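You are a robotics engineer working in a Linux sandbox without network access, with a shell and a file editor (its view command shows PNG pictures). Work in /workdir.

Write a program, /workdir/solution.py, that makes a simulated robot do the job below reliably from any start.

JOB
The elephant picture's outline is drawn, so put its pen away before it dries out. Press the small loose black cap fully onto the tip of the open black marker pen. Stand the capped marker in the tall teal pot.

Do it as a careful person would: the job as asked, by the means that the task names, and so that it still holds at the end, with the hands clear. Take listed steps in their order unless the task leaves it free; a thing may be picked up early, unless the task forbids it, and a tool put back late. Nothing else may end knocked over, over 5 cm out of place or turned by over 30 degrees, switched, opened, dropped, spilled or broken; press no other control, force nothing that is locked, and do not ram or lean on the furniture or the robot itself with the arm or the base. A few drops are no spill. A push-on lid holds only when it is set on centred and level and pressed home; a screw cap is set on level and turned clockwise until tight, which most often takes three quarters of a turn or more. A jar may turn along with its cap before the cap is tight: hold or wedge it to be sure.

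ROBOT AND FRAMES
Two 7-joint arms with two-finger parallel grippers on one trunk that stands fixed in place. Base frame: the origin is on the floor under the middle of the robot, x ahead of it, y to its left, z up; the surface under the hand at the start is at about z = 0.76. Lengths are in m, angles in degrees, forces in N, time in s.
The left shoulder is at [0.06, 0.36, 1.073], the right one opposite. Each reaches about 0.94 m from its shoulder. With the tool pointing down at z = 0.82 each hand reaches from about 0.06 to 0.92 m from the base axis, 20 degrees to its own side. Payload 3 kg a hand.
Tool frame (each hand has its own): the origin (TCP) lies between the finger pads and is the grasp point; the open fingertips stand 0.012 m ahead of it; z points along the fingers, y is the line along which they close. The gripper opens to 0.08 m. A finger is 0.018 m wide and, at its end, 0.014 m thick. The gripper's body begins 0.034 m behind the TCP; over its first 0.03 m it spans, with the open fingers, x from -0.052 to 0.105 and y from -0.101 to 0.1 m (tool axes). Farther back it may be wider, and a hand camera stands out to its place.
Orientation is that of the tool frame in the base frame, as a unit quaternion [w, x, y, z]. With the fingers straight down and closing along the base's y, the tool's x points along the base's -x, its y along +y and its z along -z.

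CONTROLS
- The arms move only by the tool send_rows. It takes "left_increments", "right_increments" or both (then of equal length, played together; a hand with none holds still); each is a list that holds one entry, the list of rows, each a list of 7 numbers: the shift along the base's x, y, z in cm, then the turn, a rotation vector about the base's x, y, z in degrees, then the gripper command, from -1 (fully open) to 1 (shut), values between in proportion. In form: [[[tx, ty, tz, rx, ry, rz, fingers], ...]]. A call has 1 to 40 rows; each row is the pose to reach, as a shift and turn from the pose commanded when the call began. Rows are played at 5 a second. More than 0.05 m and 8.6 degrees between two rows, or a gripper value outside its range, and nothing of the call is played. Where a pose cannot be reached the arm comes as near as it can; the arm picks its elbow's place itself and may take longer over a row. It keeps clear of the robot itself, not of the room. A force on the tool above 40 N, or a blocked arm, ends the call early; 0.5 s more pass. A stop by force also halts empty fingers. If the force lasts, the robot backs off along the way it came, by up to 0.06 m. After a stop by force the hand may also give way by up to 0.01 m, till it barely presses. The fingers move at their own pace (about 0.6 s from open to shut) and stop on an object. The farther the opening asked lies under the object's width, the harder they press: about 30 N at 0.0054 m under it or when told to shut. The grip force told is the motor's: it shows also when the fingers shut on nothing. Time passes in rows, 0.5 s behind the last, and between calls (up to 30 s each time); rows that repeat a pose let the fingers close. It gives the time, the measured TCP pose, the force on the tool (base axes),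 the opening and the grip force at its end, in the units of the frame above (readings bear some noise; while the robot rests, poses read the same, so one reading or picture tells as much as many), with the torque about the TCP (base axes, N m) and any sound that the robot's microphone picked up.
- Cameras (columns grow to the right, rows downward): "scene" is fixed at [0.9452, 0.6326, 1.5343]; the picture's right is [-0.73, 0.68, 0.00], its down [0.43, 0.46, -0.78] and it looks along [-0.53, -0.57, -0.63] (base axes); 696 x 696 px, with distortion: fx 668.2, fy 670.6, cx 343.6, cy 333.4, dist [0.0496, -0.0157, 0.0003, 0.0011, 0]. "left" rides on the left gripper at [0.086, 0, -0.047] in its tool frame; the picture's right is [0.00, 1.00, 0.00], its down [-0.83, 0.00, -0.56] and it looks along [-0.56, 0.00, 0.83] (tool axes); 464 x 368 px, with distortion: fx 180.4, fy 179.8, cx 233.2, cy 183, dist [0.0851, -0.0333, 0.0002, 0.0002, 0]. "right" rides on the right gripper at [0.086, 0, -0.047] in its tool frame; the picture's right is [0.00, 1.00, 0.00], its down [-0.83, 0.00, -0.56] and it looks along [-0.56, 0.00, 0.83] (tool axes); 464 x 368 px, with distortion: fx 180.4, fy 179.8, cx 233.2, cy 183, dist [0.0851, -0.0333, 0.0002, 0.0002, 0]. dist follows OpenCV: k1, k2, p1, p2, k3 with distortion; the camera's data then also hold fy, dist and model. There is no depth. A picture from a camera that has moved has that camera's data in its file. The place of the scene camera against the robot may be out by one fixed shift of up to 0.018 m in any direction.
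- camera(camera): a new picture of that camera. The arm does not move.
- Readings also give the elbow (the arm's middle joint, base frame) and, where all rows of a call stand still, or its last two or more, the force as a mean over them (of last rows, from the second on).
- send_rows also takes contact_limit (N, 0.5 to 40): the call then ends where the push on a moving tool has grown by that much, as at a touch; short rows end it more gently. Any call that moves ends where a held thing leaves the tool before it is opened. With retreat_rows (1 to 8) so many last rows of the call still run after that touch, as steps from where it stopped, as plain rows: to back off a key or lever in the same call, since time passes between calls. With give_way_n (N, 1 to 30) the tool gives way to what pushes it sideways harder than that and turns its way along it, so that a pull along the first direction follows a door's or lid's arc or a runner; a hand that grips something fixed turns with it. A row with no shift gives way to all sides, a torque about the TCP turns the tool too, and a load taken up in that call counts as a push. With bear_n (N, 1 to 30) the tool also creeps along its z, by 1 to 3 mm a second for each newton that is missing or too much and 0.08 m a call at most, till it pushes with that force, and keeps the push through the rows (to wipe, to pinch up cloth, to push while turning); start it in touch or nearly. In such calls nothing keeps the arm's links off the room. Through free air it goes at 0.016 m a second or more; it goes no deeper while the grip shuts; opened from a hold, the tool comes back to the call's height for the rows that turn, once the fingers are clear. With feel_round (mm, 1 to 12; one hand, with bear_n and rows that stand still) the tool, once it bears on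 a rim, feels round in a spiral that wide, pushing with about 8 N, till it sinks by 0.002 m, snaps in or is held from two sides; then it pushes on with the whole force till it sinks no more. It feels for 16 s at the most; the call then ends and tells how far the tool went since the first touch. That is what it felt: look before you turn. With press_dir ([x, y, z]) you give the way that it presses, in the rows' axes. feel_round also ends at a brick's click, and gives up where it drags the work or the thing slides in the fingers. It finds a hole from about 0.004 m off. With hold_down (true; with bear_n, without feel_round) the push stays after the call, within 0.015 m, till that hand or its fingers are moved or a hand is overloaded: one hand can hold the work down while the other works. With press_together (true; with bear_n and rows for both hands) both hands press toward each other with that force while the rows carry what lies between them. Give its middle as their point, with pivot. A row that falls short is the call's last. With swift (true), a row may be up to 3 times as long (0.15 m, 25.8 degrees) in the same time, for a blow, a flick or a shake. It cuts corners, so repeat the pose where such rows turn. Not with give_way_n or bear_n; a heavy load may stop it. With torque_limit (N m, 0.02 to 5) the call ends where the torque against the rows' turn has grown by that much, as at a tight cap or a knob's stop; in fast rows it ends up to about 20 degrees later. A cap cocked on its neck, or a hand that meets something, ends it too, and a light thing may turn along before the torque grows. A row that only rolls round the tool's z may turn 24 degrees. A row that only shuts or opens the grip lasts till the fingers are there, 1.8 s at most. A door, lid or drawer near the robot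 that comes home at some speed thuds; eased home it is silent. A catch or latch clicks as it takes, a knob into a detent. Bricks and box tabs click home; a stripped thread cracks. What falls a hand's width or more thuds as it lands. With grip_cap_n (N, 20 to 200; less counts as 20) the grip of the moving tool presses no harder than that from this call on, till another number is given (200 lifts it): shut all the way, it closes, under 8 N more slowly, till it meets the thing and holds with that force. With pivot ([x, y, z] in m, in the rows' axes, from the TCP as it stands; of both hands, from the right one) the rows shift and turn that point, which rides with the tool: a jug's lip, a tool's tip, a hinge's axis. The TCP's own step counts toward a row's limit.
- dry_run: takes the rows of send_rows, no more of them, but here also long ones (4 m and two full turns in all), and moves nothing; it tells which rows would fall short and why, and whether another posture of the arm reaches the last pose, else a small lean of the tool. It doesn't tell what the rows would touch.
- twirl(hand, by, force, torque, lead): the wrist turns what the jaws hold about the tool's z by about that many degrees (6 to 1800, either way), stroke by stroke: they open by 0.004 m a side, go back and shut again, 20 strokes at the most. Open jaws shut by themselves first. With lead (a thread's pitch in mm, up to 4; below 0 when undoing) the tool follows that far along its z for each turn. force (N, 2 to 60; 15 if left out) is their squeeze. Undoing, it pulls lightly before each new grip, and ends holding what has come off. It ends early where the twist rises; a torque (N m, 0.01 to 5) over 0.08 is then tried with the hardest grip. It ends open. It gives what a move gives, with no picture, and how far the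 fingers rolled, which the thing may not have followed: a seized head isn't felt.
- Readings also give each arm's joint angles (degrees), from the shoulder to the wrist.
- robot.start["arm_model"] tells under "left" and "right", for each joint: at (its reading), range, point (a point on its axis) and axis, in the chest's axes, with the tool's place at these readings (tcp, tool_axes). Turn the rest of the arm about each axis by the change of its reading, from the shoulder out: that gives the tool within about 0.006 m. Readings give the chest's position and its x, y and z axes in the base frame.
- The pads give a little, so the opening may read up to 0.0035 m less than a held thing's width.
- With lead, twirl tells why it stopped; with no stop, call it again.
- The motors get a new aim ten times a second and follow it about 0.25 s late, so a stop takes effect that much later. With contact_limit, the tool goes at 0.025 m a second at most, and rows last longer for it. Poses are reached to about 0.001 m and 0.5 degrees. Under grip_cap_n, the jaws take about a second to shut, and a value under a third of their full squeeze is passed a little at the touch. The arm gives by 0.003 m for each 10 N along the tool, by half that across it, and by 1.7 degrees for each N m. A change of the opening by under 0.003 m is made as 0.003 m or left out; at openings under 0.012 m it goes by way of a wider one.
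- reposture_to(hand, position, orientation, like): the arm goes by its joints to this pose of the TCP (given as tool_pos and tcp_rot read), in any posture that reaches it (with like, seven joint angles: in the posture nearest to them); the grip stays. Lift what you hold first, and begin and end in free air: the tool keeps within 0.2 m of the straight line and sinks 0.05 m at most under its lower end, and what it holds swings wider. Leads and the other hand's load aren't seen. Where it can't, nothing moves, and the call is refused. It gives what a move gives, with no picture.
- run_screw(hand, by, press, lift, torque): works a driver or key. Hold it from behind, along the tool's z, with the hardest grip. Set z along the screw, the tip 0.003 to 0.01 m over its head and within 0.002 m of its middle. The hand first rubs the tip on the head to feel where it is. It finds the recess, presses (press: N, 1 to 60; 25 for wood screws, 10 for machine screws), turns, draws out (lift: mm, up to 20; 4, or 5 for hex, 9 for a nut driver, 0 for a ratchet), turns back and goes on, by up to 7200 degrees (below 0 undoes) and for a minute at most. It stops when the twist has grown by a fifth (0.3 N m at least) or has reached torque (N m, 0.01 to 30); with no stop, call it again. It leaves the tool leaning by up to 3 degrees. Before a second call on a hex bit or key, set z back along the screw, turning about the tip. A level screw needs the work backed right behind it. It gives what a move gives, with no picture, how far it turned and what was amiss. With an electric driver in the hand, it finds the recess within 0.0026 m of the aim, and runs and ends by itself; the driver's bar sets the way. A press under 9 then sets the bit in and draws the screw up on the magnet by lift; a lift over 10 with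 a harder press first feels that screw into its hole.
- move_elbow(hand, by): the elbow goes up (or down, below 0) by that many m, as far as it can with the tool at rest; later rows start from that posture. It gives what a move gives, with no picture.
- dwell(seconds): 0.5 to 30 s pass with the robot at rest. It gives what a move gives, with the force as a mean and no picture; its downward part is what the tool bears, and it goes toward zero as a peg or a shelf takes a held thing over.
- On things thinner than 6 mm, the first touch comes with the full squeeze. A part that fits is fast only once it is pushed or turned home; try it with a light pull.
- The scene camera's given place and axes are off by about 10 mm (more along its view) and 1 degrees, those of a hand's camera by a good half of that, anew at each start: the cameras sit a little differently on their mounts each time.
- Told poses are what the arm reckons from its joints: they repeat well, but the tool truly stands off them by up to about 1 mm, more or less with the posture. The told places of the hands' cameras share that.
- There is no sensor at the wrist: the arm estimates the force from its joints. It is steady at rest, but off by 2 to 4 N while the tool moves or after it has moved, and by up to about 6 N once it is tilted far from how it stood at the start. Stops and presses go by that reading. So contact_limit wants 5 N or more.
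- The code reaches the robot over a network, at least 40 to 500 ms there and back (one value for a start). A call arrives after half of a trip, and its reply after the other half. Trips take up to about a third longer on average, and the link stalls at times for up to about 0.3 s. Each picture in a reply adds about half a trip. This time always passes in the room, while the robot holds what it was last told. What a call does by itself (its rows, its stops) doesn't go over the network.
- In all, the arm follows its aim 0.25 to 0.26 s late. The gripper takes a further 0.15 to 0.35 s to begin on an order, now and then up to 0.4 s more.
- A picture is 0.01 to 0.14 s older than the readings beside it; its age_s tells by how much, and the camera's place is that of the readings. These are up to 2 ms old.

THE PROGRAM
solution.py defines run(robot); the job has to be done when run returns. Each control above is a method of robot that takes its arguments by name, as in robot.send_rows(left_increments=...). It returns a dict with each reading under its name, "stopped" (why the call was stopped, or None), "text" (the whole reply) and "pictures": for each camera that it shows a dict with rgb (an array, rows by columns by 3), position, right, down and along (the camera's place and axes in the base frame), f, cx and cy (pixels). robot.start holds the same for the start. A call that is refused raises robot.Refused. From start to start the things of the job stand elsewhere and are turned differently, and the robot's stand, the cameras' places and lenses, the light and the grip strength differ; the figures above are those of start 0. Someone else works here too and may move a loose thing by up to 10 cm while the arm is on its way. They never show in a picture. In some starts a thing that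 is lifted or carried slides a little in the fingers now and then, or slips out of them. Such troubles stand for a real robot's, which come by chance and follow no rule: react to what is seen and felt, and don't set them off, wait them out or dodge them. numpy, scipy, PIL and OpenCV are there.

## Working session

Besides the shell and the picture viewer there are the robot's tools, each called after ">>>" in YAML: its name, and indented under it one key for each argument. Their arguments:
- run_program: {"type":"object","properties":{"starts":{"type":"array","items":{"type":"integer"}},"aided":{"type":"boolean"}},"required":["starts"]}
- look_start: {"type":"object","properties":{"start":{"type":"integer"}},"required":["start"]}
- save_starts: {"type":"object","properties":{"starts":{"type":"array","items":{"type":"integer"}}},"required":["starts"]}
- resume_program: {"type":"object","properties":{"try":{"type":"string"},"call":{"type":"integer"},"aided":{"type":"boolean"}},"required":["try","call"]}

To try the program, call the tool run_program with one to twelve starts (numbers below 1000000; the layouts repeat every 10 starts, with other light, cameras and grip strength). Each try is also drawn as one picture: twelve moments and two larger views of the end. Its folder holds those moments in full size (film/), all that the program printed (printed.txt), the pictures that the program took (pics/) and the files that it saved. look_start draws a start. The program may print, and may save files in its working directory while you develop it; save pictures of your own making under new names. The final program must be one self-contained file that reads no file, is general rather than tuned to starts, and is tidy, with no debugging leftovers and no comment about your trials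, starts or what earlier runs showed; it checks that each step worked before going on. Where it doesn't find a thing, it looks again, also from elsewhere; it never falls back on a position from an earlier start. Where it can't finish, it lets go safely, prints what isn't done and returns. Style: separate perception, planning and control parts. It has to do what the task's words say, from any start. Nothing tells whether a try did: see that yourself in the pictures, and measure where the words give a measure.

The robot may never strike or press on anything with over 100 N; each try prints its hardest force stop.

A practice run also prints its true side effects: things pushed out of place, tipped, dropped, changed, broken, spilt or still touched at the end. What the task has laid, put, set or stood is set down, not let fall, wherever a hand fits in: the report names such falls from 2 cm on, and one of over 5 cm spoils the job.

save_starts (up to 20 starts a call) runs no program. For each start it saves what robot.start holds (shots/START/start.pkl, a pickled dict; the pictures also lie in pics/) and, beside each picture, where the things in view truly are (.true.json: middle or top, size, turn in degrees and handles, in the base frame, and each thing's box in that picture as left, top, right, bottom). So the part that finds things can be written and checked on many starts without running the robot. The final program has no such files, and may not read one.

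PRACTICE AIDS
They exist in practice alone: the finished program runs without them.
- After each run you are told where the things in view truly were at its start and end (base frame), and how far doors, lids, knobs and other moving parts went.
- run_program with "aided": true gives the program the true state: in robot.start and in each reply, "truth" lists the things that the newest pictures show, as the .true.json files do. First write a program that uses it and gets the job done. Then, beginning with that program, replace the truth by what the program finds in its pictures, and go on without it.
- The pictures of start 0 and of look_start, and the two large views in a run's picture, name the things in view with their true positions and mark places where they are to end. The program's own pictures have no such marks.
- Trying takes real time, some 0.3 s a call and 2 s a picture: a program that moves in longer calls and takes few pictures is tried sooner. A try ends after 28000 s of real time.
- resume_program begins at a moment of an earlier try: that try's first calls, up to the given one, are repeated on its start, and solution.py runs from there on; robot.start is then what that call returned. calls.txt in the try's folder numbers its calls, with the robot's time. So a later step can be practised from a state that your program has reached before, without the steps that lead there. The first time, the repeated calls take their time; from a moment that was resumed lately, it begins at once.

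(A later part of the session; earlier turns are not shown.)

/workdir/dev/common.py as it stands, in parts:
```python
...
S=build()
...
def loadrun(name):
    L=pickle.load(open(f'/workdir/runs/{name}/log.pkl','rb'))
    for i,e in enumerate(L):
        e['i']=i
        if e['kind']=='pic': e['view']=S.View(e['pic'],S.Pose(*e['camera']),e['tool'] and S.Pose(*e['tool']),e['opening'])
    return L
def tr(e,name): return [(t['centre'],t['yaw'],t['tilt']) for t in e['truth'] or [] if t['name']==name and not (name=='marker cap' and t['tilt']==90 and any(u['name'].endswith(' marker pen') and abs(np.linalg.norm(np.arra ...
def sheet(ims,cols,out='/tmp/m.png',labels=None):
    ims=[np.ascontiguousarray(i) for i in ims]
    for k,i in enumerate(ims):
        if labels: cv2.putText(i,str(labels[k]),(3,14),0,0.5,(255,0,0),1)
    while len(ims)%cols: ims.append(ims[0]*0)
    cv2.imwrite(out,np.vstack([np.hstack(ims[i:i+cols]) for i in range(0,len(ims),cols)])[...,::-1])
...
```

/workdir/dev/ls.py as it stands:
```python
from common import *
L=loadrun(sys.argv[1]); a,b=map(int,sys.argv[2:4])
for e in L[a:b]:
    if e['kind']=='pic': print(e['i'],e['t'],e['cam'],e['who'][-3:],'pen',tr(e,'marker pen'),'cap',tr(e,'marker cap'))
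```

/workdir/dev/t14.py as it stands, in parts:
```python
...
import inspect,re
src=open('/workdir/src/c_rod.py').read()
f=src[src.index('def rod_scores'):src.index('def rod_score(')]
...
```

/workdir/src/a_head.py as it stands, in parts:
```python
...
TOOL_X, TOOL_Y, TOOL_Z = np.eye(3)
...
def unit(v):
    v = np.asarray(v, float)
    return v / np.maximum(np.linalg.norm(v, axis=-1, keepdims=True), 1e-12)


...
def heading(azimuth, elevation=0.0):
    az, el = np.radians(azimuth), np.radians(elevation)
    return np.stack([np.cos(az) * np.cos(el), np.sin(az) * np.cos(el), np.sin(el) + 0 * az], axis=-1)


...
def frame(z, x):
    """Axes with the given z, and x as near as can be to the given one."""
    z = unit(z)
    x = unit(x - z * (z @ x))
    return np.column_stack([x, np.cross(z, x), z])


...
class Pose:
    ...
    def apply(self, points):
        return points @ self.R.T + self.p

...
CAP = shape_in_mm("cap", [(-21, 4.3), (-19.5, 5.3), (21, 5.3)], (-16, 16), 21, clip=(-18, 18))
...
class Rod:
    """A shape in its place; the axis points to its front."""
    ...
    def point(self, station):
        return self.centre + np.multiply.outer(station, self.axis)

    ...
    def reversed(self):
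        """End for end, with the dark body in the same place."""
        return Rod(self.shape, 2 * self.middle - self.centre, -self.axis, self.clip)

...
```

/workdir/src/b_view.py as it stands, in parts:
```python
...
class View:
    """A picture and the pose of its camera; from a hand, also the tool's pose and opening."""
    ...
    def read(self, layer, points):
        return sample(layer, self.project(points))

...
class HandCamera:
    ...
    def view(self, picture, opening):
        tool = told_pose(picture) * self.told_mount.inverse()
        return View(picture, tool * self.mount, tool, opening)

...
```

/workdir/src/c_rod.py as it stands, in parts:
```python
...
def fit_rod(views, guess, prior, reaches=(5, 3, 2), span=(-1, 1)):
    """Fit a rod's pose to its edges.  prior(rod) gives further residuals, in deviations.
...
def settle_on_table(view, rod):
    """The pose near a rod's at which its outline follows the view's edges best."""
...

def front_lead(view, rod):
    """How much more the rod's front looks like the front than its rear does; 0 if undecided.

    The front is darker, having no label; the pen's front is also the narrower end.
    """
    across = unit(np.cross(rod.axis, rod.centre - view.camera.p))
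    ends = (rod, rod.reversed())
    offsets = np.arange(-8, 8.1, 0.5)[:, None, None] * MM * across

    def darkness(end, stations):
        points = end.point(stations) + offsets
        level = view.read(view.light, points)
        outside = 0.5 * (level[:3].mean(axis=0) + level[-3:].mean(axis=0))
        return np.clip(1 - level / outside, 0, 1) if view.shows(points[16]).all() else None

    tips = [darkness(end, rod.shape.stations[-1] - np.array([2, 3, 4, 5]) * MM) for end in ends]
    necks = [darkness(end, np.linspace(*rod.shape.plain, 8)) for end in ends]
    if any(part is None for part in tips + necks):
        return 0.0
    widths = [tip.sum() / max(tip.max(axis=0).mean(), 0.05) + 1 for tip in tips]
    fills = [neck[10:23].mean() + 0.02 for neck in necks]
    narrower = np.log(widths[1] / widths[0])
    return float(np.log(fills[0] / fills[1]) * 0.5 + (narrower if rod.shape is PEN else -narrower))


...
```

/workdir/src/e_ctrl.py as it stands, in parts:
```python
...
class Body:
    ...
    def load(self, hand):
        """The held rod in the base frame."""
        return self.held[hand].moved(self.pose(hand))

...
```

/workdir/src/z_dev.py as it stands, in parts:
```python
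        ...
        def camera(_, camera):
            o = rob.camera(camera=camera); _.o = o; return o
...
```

View /tmp/m.png

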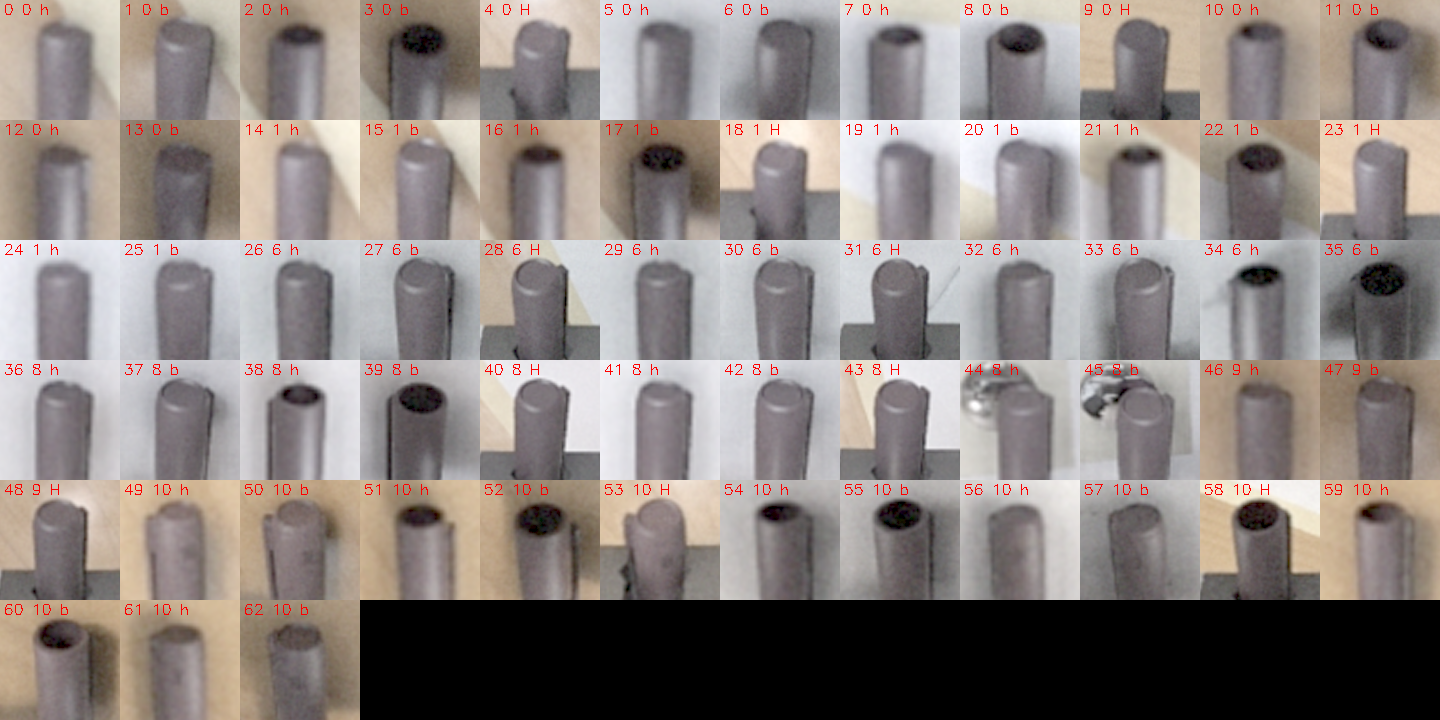

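```bash
cd /workdir/dev && cat > t26.py <<'EOF'
from common import *
import pickle
MM=1e-3
items=pickle.load(open('mouth.pkl','rb'))
mouth={2,3,7,8,10,11,16,17,21,22,34,35,38,39,51,52,54,55,58,59,60}
L=loadrun('008_start4')
def meas(v,rod):
    if rod.axis@(v.camera.p-rod.centre)<0: rod=rod.reversed()
    sight=S.unit(v.camera.p-rod.centre)
    ac=S.unit(np.cross(rod.axis,sight)); up=np.cross(ac,rod.axis)
    disc=np.array([a*ac+b*up for a in np.arange(-3,3.1,1) for b in np.arange(-3,3.1,1) if np.hypot(a,b)<3.2])*MM
    out=[]
    face=[np.percentile(v.read(v.grey,rod.point(st*MM)+disc),25) for st in (20,21,22)]
    ang=np.radians(np.arange(-40,41,10))[:,None]
    ring=5.3*MM*(np.cos(ang)*up+np.sin(ang)*ac)
    body=np.percentile(v.read(v.grey,rod.point(np.arange(10,18)*MM)[:,None]+ring),30)
    return min(face),body
R={}
for k,(s,i,tag,pic,cam,tool,op,c,a,q) in enumerate(items):
    v=S.View(pic,S.Pose(*cam),S.Pose(*tool),op); v.grey=cv2.GaussianBlur(pic['rgb'].astype(np.float32).mean(2),(0,0),0.6)
    f,b=meas(v,S.Rod(S.CAP,c,a)); t="H" if tag=="held" else "b" if tag[1]<0.03 else "h"
    R.setdefault((t,k in mouth),[]).append((k,round(float((f+3)/(b+3)),2)))
for k in sorted(R): print(k,sorted(R[k],key=lambda x:x[1]))
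for i in range(38,50):
    e=L[i]
    if e['kind']!='pic': continue
    t=[x for x in tr(e,'marker cap') if x[0][1]<0.3]
    if not t: continue
    t=t[0]; v=e['view']; v.grey=cv2.GaussianBlur(e['pic']['rgb'].astype(np.float32).mean(2),(0,0),0.6)
    rod,(q,)=S.fit_rod([v],S.Rod(S.CAP,np.array(t[0]),S.heading(t[1]+90)),S.on_table)
    f,b=meas(v,rod); print(i,e['who'][-2:],t,round(q,2),round((f+3)/(b+3),2),np.sign(rod.axis@(v.camera.p-rod.centre)))
EOF
python3 t26.py
```

```text
('H', False) [(23, 1.19), (43, 1.21), (40, 1.28), (48, 1.29), (9, 1.3), (4, 1.36), (28, 1.39), (31, 1.45), (53, 1.48), (18, 1.5)]
('H', True) [(58, 0.23)]
('b', False) [(62, 0.63), (47, 0.65), (13, 0.7), (45, 0.75), (1, 0.83), (15, 0.85), (20, 0.86), (33, 0.91), (37, 0.95), (6, 0.96), (57, 0.96), (42, 0.97), (50, 1.02), (27, 1.07), (25, 1.08), (30, 1.12)]
('b', True) [(52, 0.12), (55, 0.12), (3, 0.13), (60, 0.13), (11, 0.15), (17, 0.15), (8, 0.19), (35, 0.19), (39, 0.21), (22, 0.25)]
('h', False) [(12, 0.59), (61, 0.59), (46, 0.66), (5, 0.74), (0, 0.8), (32, 0.82), (14, 0.83), (44, 0.85), (19, 0.89), (36, 0.89), (41, 0.9), (49, 0.93), (26, 0.94), (29, 0.95), (24, 1.01), (56, 1.02)]
('h', True) [(34, 0.1), (51, 0.16), (54, 0.18), (16, 0.21), (59, 0.21), (2, 0.25), (38, 0.27), (21, 0.3), (7, 0.41), (10, 0.43)]
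38 ['find_again', 'look'] ([0.52, -0.139, 0.781], -90.0, 0) 0.24 1.3 1.0
39 ['look_out', 'look'] ([0.642, -0.049, 0.765], -58.0, 90) 1.0 1.01 -1.0
40 ['look_out', 'look'] ([0.642, -0.049, 0.765], -58.0, 90) 1.0 0.69 -1.0
41 ['find_again', 'look'] ([0.642, -0.049, 0.765], -58.0, 90) 0.93 0.18 1.0
42 ['find_again', 'look'] ([0.642, -0.049, 0.765], -58.0, 90) 0.94 0.14 1.0
43 ['look_out', 'look'] ([0.6, -0.119, 0.765], 48.0, 90) 1.0 0.69 1.0
44 ['look_out', 'look'] ([0.6, -0.119, 0.765], 48.0, 90) 0.98 0.61 1.0
45 ['find_again', 'look'] ([0.6, -0.119, 0.765], 48.0, 90) 0.93 0.45 1.0
46 ['find_again', 'look'] ([0.6, -0.119, 0.765], 48.0, 90) 0.89 0.41 1.0
47 ['join', 'gauge'] ([0.604, -0.139, 0.946], 30.0, 40) 0.0 1.0 -1.0
48 ['join', 'gauge'] ([0.604, -0.139, 0.946], 30.0, 40) 0.0 1.01 -1.0
```

```bash
cd /workdir && python3 - <<'EOF'
import json,glob,numpy as np
from collections import defaultdict
A=defaultdict(list)
for s in range(10):
    seen={}
    for f in glob.glob(f'shots/{s}/**/*.true.json',recursive=True):
        d=json.load(open(f)); d=d if isinstance(d,list) else d.get('things',d)
        for t in d: seen[(t['name'],tuple(t.get('centre',t.get('top',[]))))]=t
    for (n,c),t in seen.items(): A[n].append((s,c,t.get('size')))
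for n,v in A.items():
    c=np.array([x[1] for x in v]); print(n,len(v),'x',c[:,0].min(),c[:,0].max(),'y',c[:,1].min(),c[:,1].max(),'z',c[:,2].max(),v[0][2])
EOF
cat runs/010_start9/dev.txt | cut -c1-220 | tail -12; cd dev; python3 ls.py 010_start9 12 20
```

```text
marker pen 10 x 0.693 0.793 y -0.18 -0.079 z 0.765 [0.011, 0.011, 0.131]
brush pot 10 x 0.318 0.527 y 0.023 0.37 z 0.81 [0.076, 0.076, 0.1]
paint jar 10 x 0.707 0.897 y -0.236 -0.127 z 0.779 [0.032, 0.032, 0.038]
marker cap 16 x 0.52 0.692 y -0.139 0.51 z 0.781 [0.014, 0.012, 0.042]
blank board 8 x 0.63 0.73 y 0.26 0.36 z 0.762 [0.152, 0.152, 0.005]
paint jar lid 16 x 0.722 0.897 y -0.298 0.0 z 0.795 [0.032, 0.032, 0.011]
elephant picture 9 x 0.681 0.781 y -0.321 -0.221 z 0.762 [0.155, 0.155, 0.005]
flat paintbrush 9 x 0.618 0.718 y -0.404 -0.303 z 0.767 [0.189, 0.007, 0.007]
blue marker pen 2 x 0.645 0.695 y 0.38 0.48 z 0.766 [0.011, 0.011, 0.131]
stick-on mirror 26 x 0.582 0.718 y -0.025 0.124 z 0.762 [0.018, 0.018, 0.002]
tape roll 5 x 0.58 0.68 y -0.487 -0.387 z 0.763 [0.043, 0.041, 0.006]
backing card 5 x 0.6 0.7 y 0.0 0.1 z 0.76 [0.09, 0.06, 0.001]
pencil 2 x 0.684 0.784 y -0.492 -0.392 z 0.763 [0.172, 0.007, 0.006]
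flower picture 1 x 0.775 0.775 y 0.095 0.095 z 0.762 [0.152, 0.152, 0.005]
red marker pen 1 x 0.635 0.635 y 0.412 0.412 z 0.766 [0.011, 0.011, 0.131]
[19.2] > hover
[26.2] < hover ('left', 'cap [ 620.9 -139.3  781. ] ax [ -0.1   0.1 -57.3]', 'yaw', 60)
[26.2] > pick left
[33.6] < pick [('cap [0.1 0.  8.8] ax [ 0.  -0.  57.3]', 0.0109)]
[38.9] > inspect cap [ 621.  -140.5  780. ]
[48.2] < inspect cap [ 553.3 -138.3  765.3] ax [25.7 51.2 -0. ]
[59.6] > hover
[65.6] < hover ('left', 'cap [ 553.3 -137.4  765.4] ax [25.6 51.3 -0. ]', 'yaw', 63)
[65.6] > pick left
   call 71.0 ['left'] dict_keys(['contact_limit']) stopped in row 7 (left hand): the force on the tool changed by as much as was asked; the c [] [array([ 549.6, -144.7,  772.5])]
[75.1] < pick [('cap [ 8.4 -0.   8.1] ax [57.3 -0.  -0.1]', 0.012)]
   call 77.4 ['left'] dict_keys([]) stopped in row 8 (left hand): the held thing left the tool; the commanded pose is now the  ['heard: thud'] [array([ 608.3, -121.4,  889. ])]
12 65.6 left ['hover', 'find_again', 'look'] pen [([0.793, -0.18, 0.765], 75.0, 90)] cap [([0.553, -0.138, 0.765], 154.0, 90)]
13 68.9 left ['pick', 'find_again', 'look'] pen [([0.793, -0.18, 0.765], 75.0, 90)] cap [([0.553, -0.138, 0.765], 154.0, 90)]
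14 75.1 left ['run', '_run', 'look'] pen [([0.793, -0.18, 0.765], 75.0, 90)] cap [([0.552, -0.137, 0.912], 154.0, 90)]
```

```bash
cd /workdir/dev && python3 - <<'EOF'
from common import *
ims=[cv2.resize(cv2.imread(f'/workdir/shots/{s}/pics/000_scene.png')[...,::-1],(464,464),interpolation=cv2.INTER_AREA) for s in range(10)]
sheet(ims,4,labels=list(range(10)))
EOF
```

```text
(no output)
```

View /tmp/m.png

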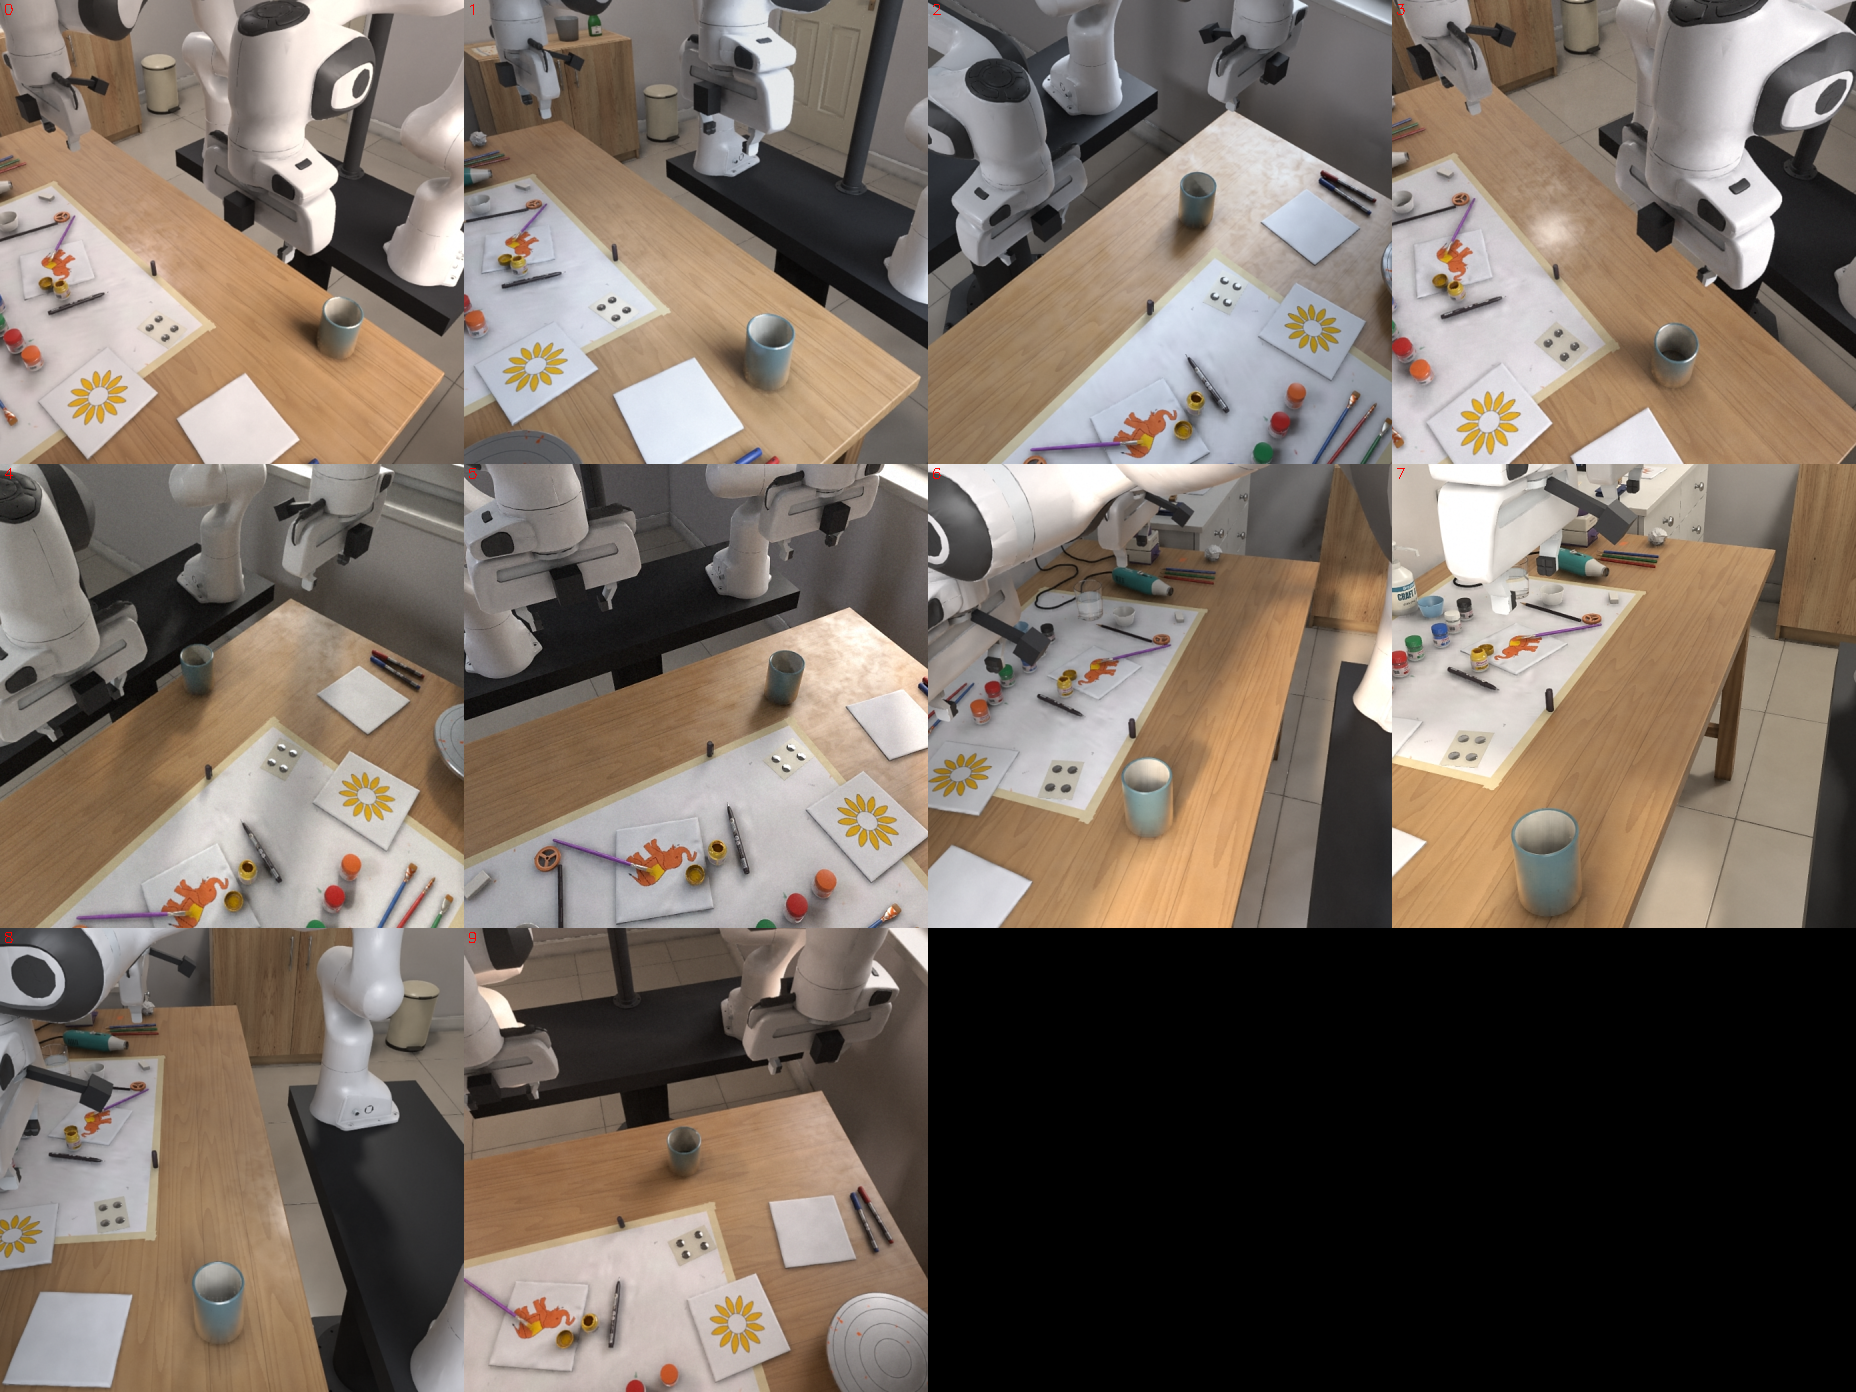

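```bash
cd /workdir && python3 - <<'EOF'
import re
p='src/c_rod.py'; s=open(p).read()
old=s[s.index('def front_lead(view, rod):'):s.index("    across = unit(np.cross(rod.axis, rod.centre - view.camera.p))\n    ends = (rod, rod.reversed())")]
new='''def mouth_lead(view, cap):
    """Above 0 if the cap's front is its mouth, going by whether the end in view is a dark hole."""
    to_eye = view.camera.p - cap.centre
    facing = np.sign(cap.axis @ to_eye)
    place = Pose(cap.centre, frame(facing * cap.axis, to_eye))
    disc = np.array([(x, y, 0) for x, y in product(range(-3, 4), repeat=2) if np.hypot(x, y) < 3.2])
    face = min(np.percentile(view.read(view.light, place.apply(disc * MM + z * TOOL_Z)), 25)
               for z in CAP.front + np.array([-MM, 0, MM]))
    wall = (max(CAP.radii) * heading(np.arange(-40, 41, 10))[:, None]
            + np.outer(np.arange(10, 18) * MM, TOOL_Z))
    body = np.percentile(view.read(view.light, place.apply(wall)), 30)
    return float(facing * np.log(0.52 * (body + 3) / (face + 3)))


def front_lead(view, rod):
    """How much more the rod's front looks like the front than its rear does; 0 if undecided.

    A pen's front is darker, having no label; without its cap it is also the narrower end.
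    """
    if rod.shape is CAP:
        return mouth_lead(view, rod)
'''
s=s.replace(old,new)
open(p,'w').write(s)
EOF
cd dev && cat > t27.py <<'EOF'
from common import *
import pickle
items=pickle.load(open('mouth.pkl','rb'))
mouth={2,3,7,8,10,11,16,17,21,22,34,35,38,39,51,52,54,55,58,59,60}
R={}
for k,(s,i,tag,pic,cam,tool,op,c,a,q) in enumerate(items):
    v=S.View(pic,S.Pose(*cam),S.Pose(*tool),op); t="H" if tag=="held" else "b" if tag[1]<0.03 else "h"
    R.setdefault((t,k in mouth),[]).append(round(S.mouth_lead(v,S.Rod(S.CAP,c,a)),2))
for k in sorted(R): print(k,sorted(R[k]))
R={}
for d in sorted(glob.glob('../runs/00[6-9]*')+glob.glob('../runs/010*')):
    L=loadrun(d.split('/')[-1])
    for e in L:
        if e['kind']!='pic' or e['cam']!='left' or not e['tool']: continue
        t=[x for x in tr(e,'marker cap') if x[0][1]<0.3 and x[2]<5 and x[0][2]<0.785]
        who=[w for w in e['who'] if w in('inspect','hover','pick')]
        if not t or not who or np.linalg.norm(np.array(t[0][0])-e['tool'][0])>0.2: continue
        v=e['view']; rod=S.settle_on_table(v,S.Rod(S.CAP,np.array(t[0][0]),-S.UP)); rod,(q,)=S.fit_rod([v],rod,S.on_table)
        if q>0.5: R.setdefault(who[-1],[]).append(round(S.mouth_lead(v,rod),2))
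for k in R: print(k,sorted(R[k]))
EOF
python3 t27.py
```

```text
('H', False) [-1.11, -1.05, -1.04, -1.02, -0.97, -0.93, -0.9, -0.88, -0.86, -0.8]
('H', True) [0.59]
('b', False) [-0.79, -0.74, -0.71, -0.69, -0.62, -0.61, -0.6, -0.6, -0.58, -0.58, -0.56, -0.48, -0.46, -0.43, -0.41, -0.33]
('b', True) [0.74, 0.93, 0.98, 0.98, 1.11, 1.13, 1.14, 1.36, 1.44, 1.45]
('h', False) [-0.73, -0.65, -0.62, -0.58, -0.56, -0.55, -0.55, -0.53, -0.49, -0.48, -0.46, -0.45, -0.42, -0.39, -0.38, -0.34]
('h', True) [0.15, 0.26, 0.36, 0.39, 0.54, 0.62, 0.62, 0.9, 0.94, 1.52]Traceback (most recent call last):
  File "/workdir/dev/t27.py", line 12, in <module>
    L=loadrun(d.split('/')[-1])
  File "/workdir/dev/common.py", line 30, in loadrun
    if e['kind']=='pic': e['view']=S.View(e['pic'],S.Pose(*e['camera']),e['tool'] and S.Pose(*e['tool']),e['opening'])
       ~^^^^^^^^
KeyError: 'kind'
```

```bash
cd /workdir/dev && sed -i "s/00\[6-9\]/00[8-9]/" t27.py && python3 t27.py | tail -3
```

```text
inspect [0.4, 0.45, 0.5, 0.51, 0.56, 0.56, 0.57, 0.58, 0.6, 0.63, 0.64, 0.66, 0.66, 0.69, 0.7, 0.71, 0.71, 0.73, 0.74, 0.74, 0.75, 0.76, 0.8, 0.81]
hover [0.53, 0.63, 0.72, 0.74, 0.8, 0.82, 0.9, 0.97, 1.0, 1.03, 1.09, 1.15]
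pick [0.3, 0.42, 0.51, 0.52, 0.52, 0.55, 0.57, 0.61, 0.63, 0.65, 0.68, 0.72]
```

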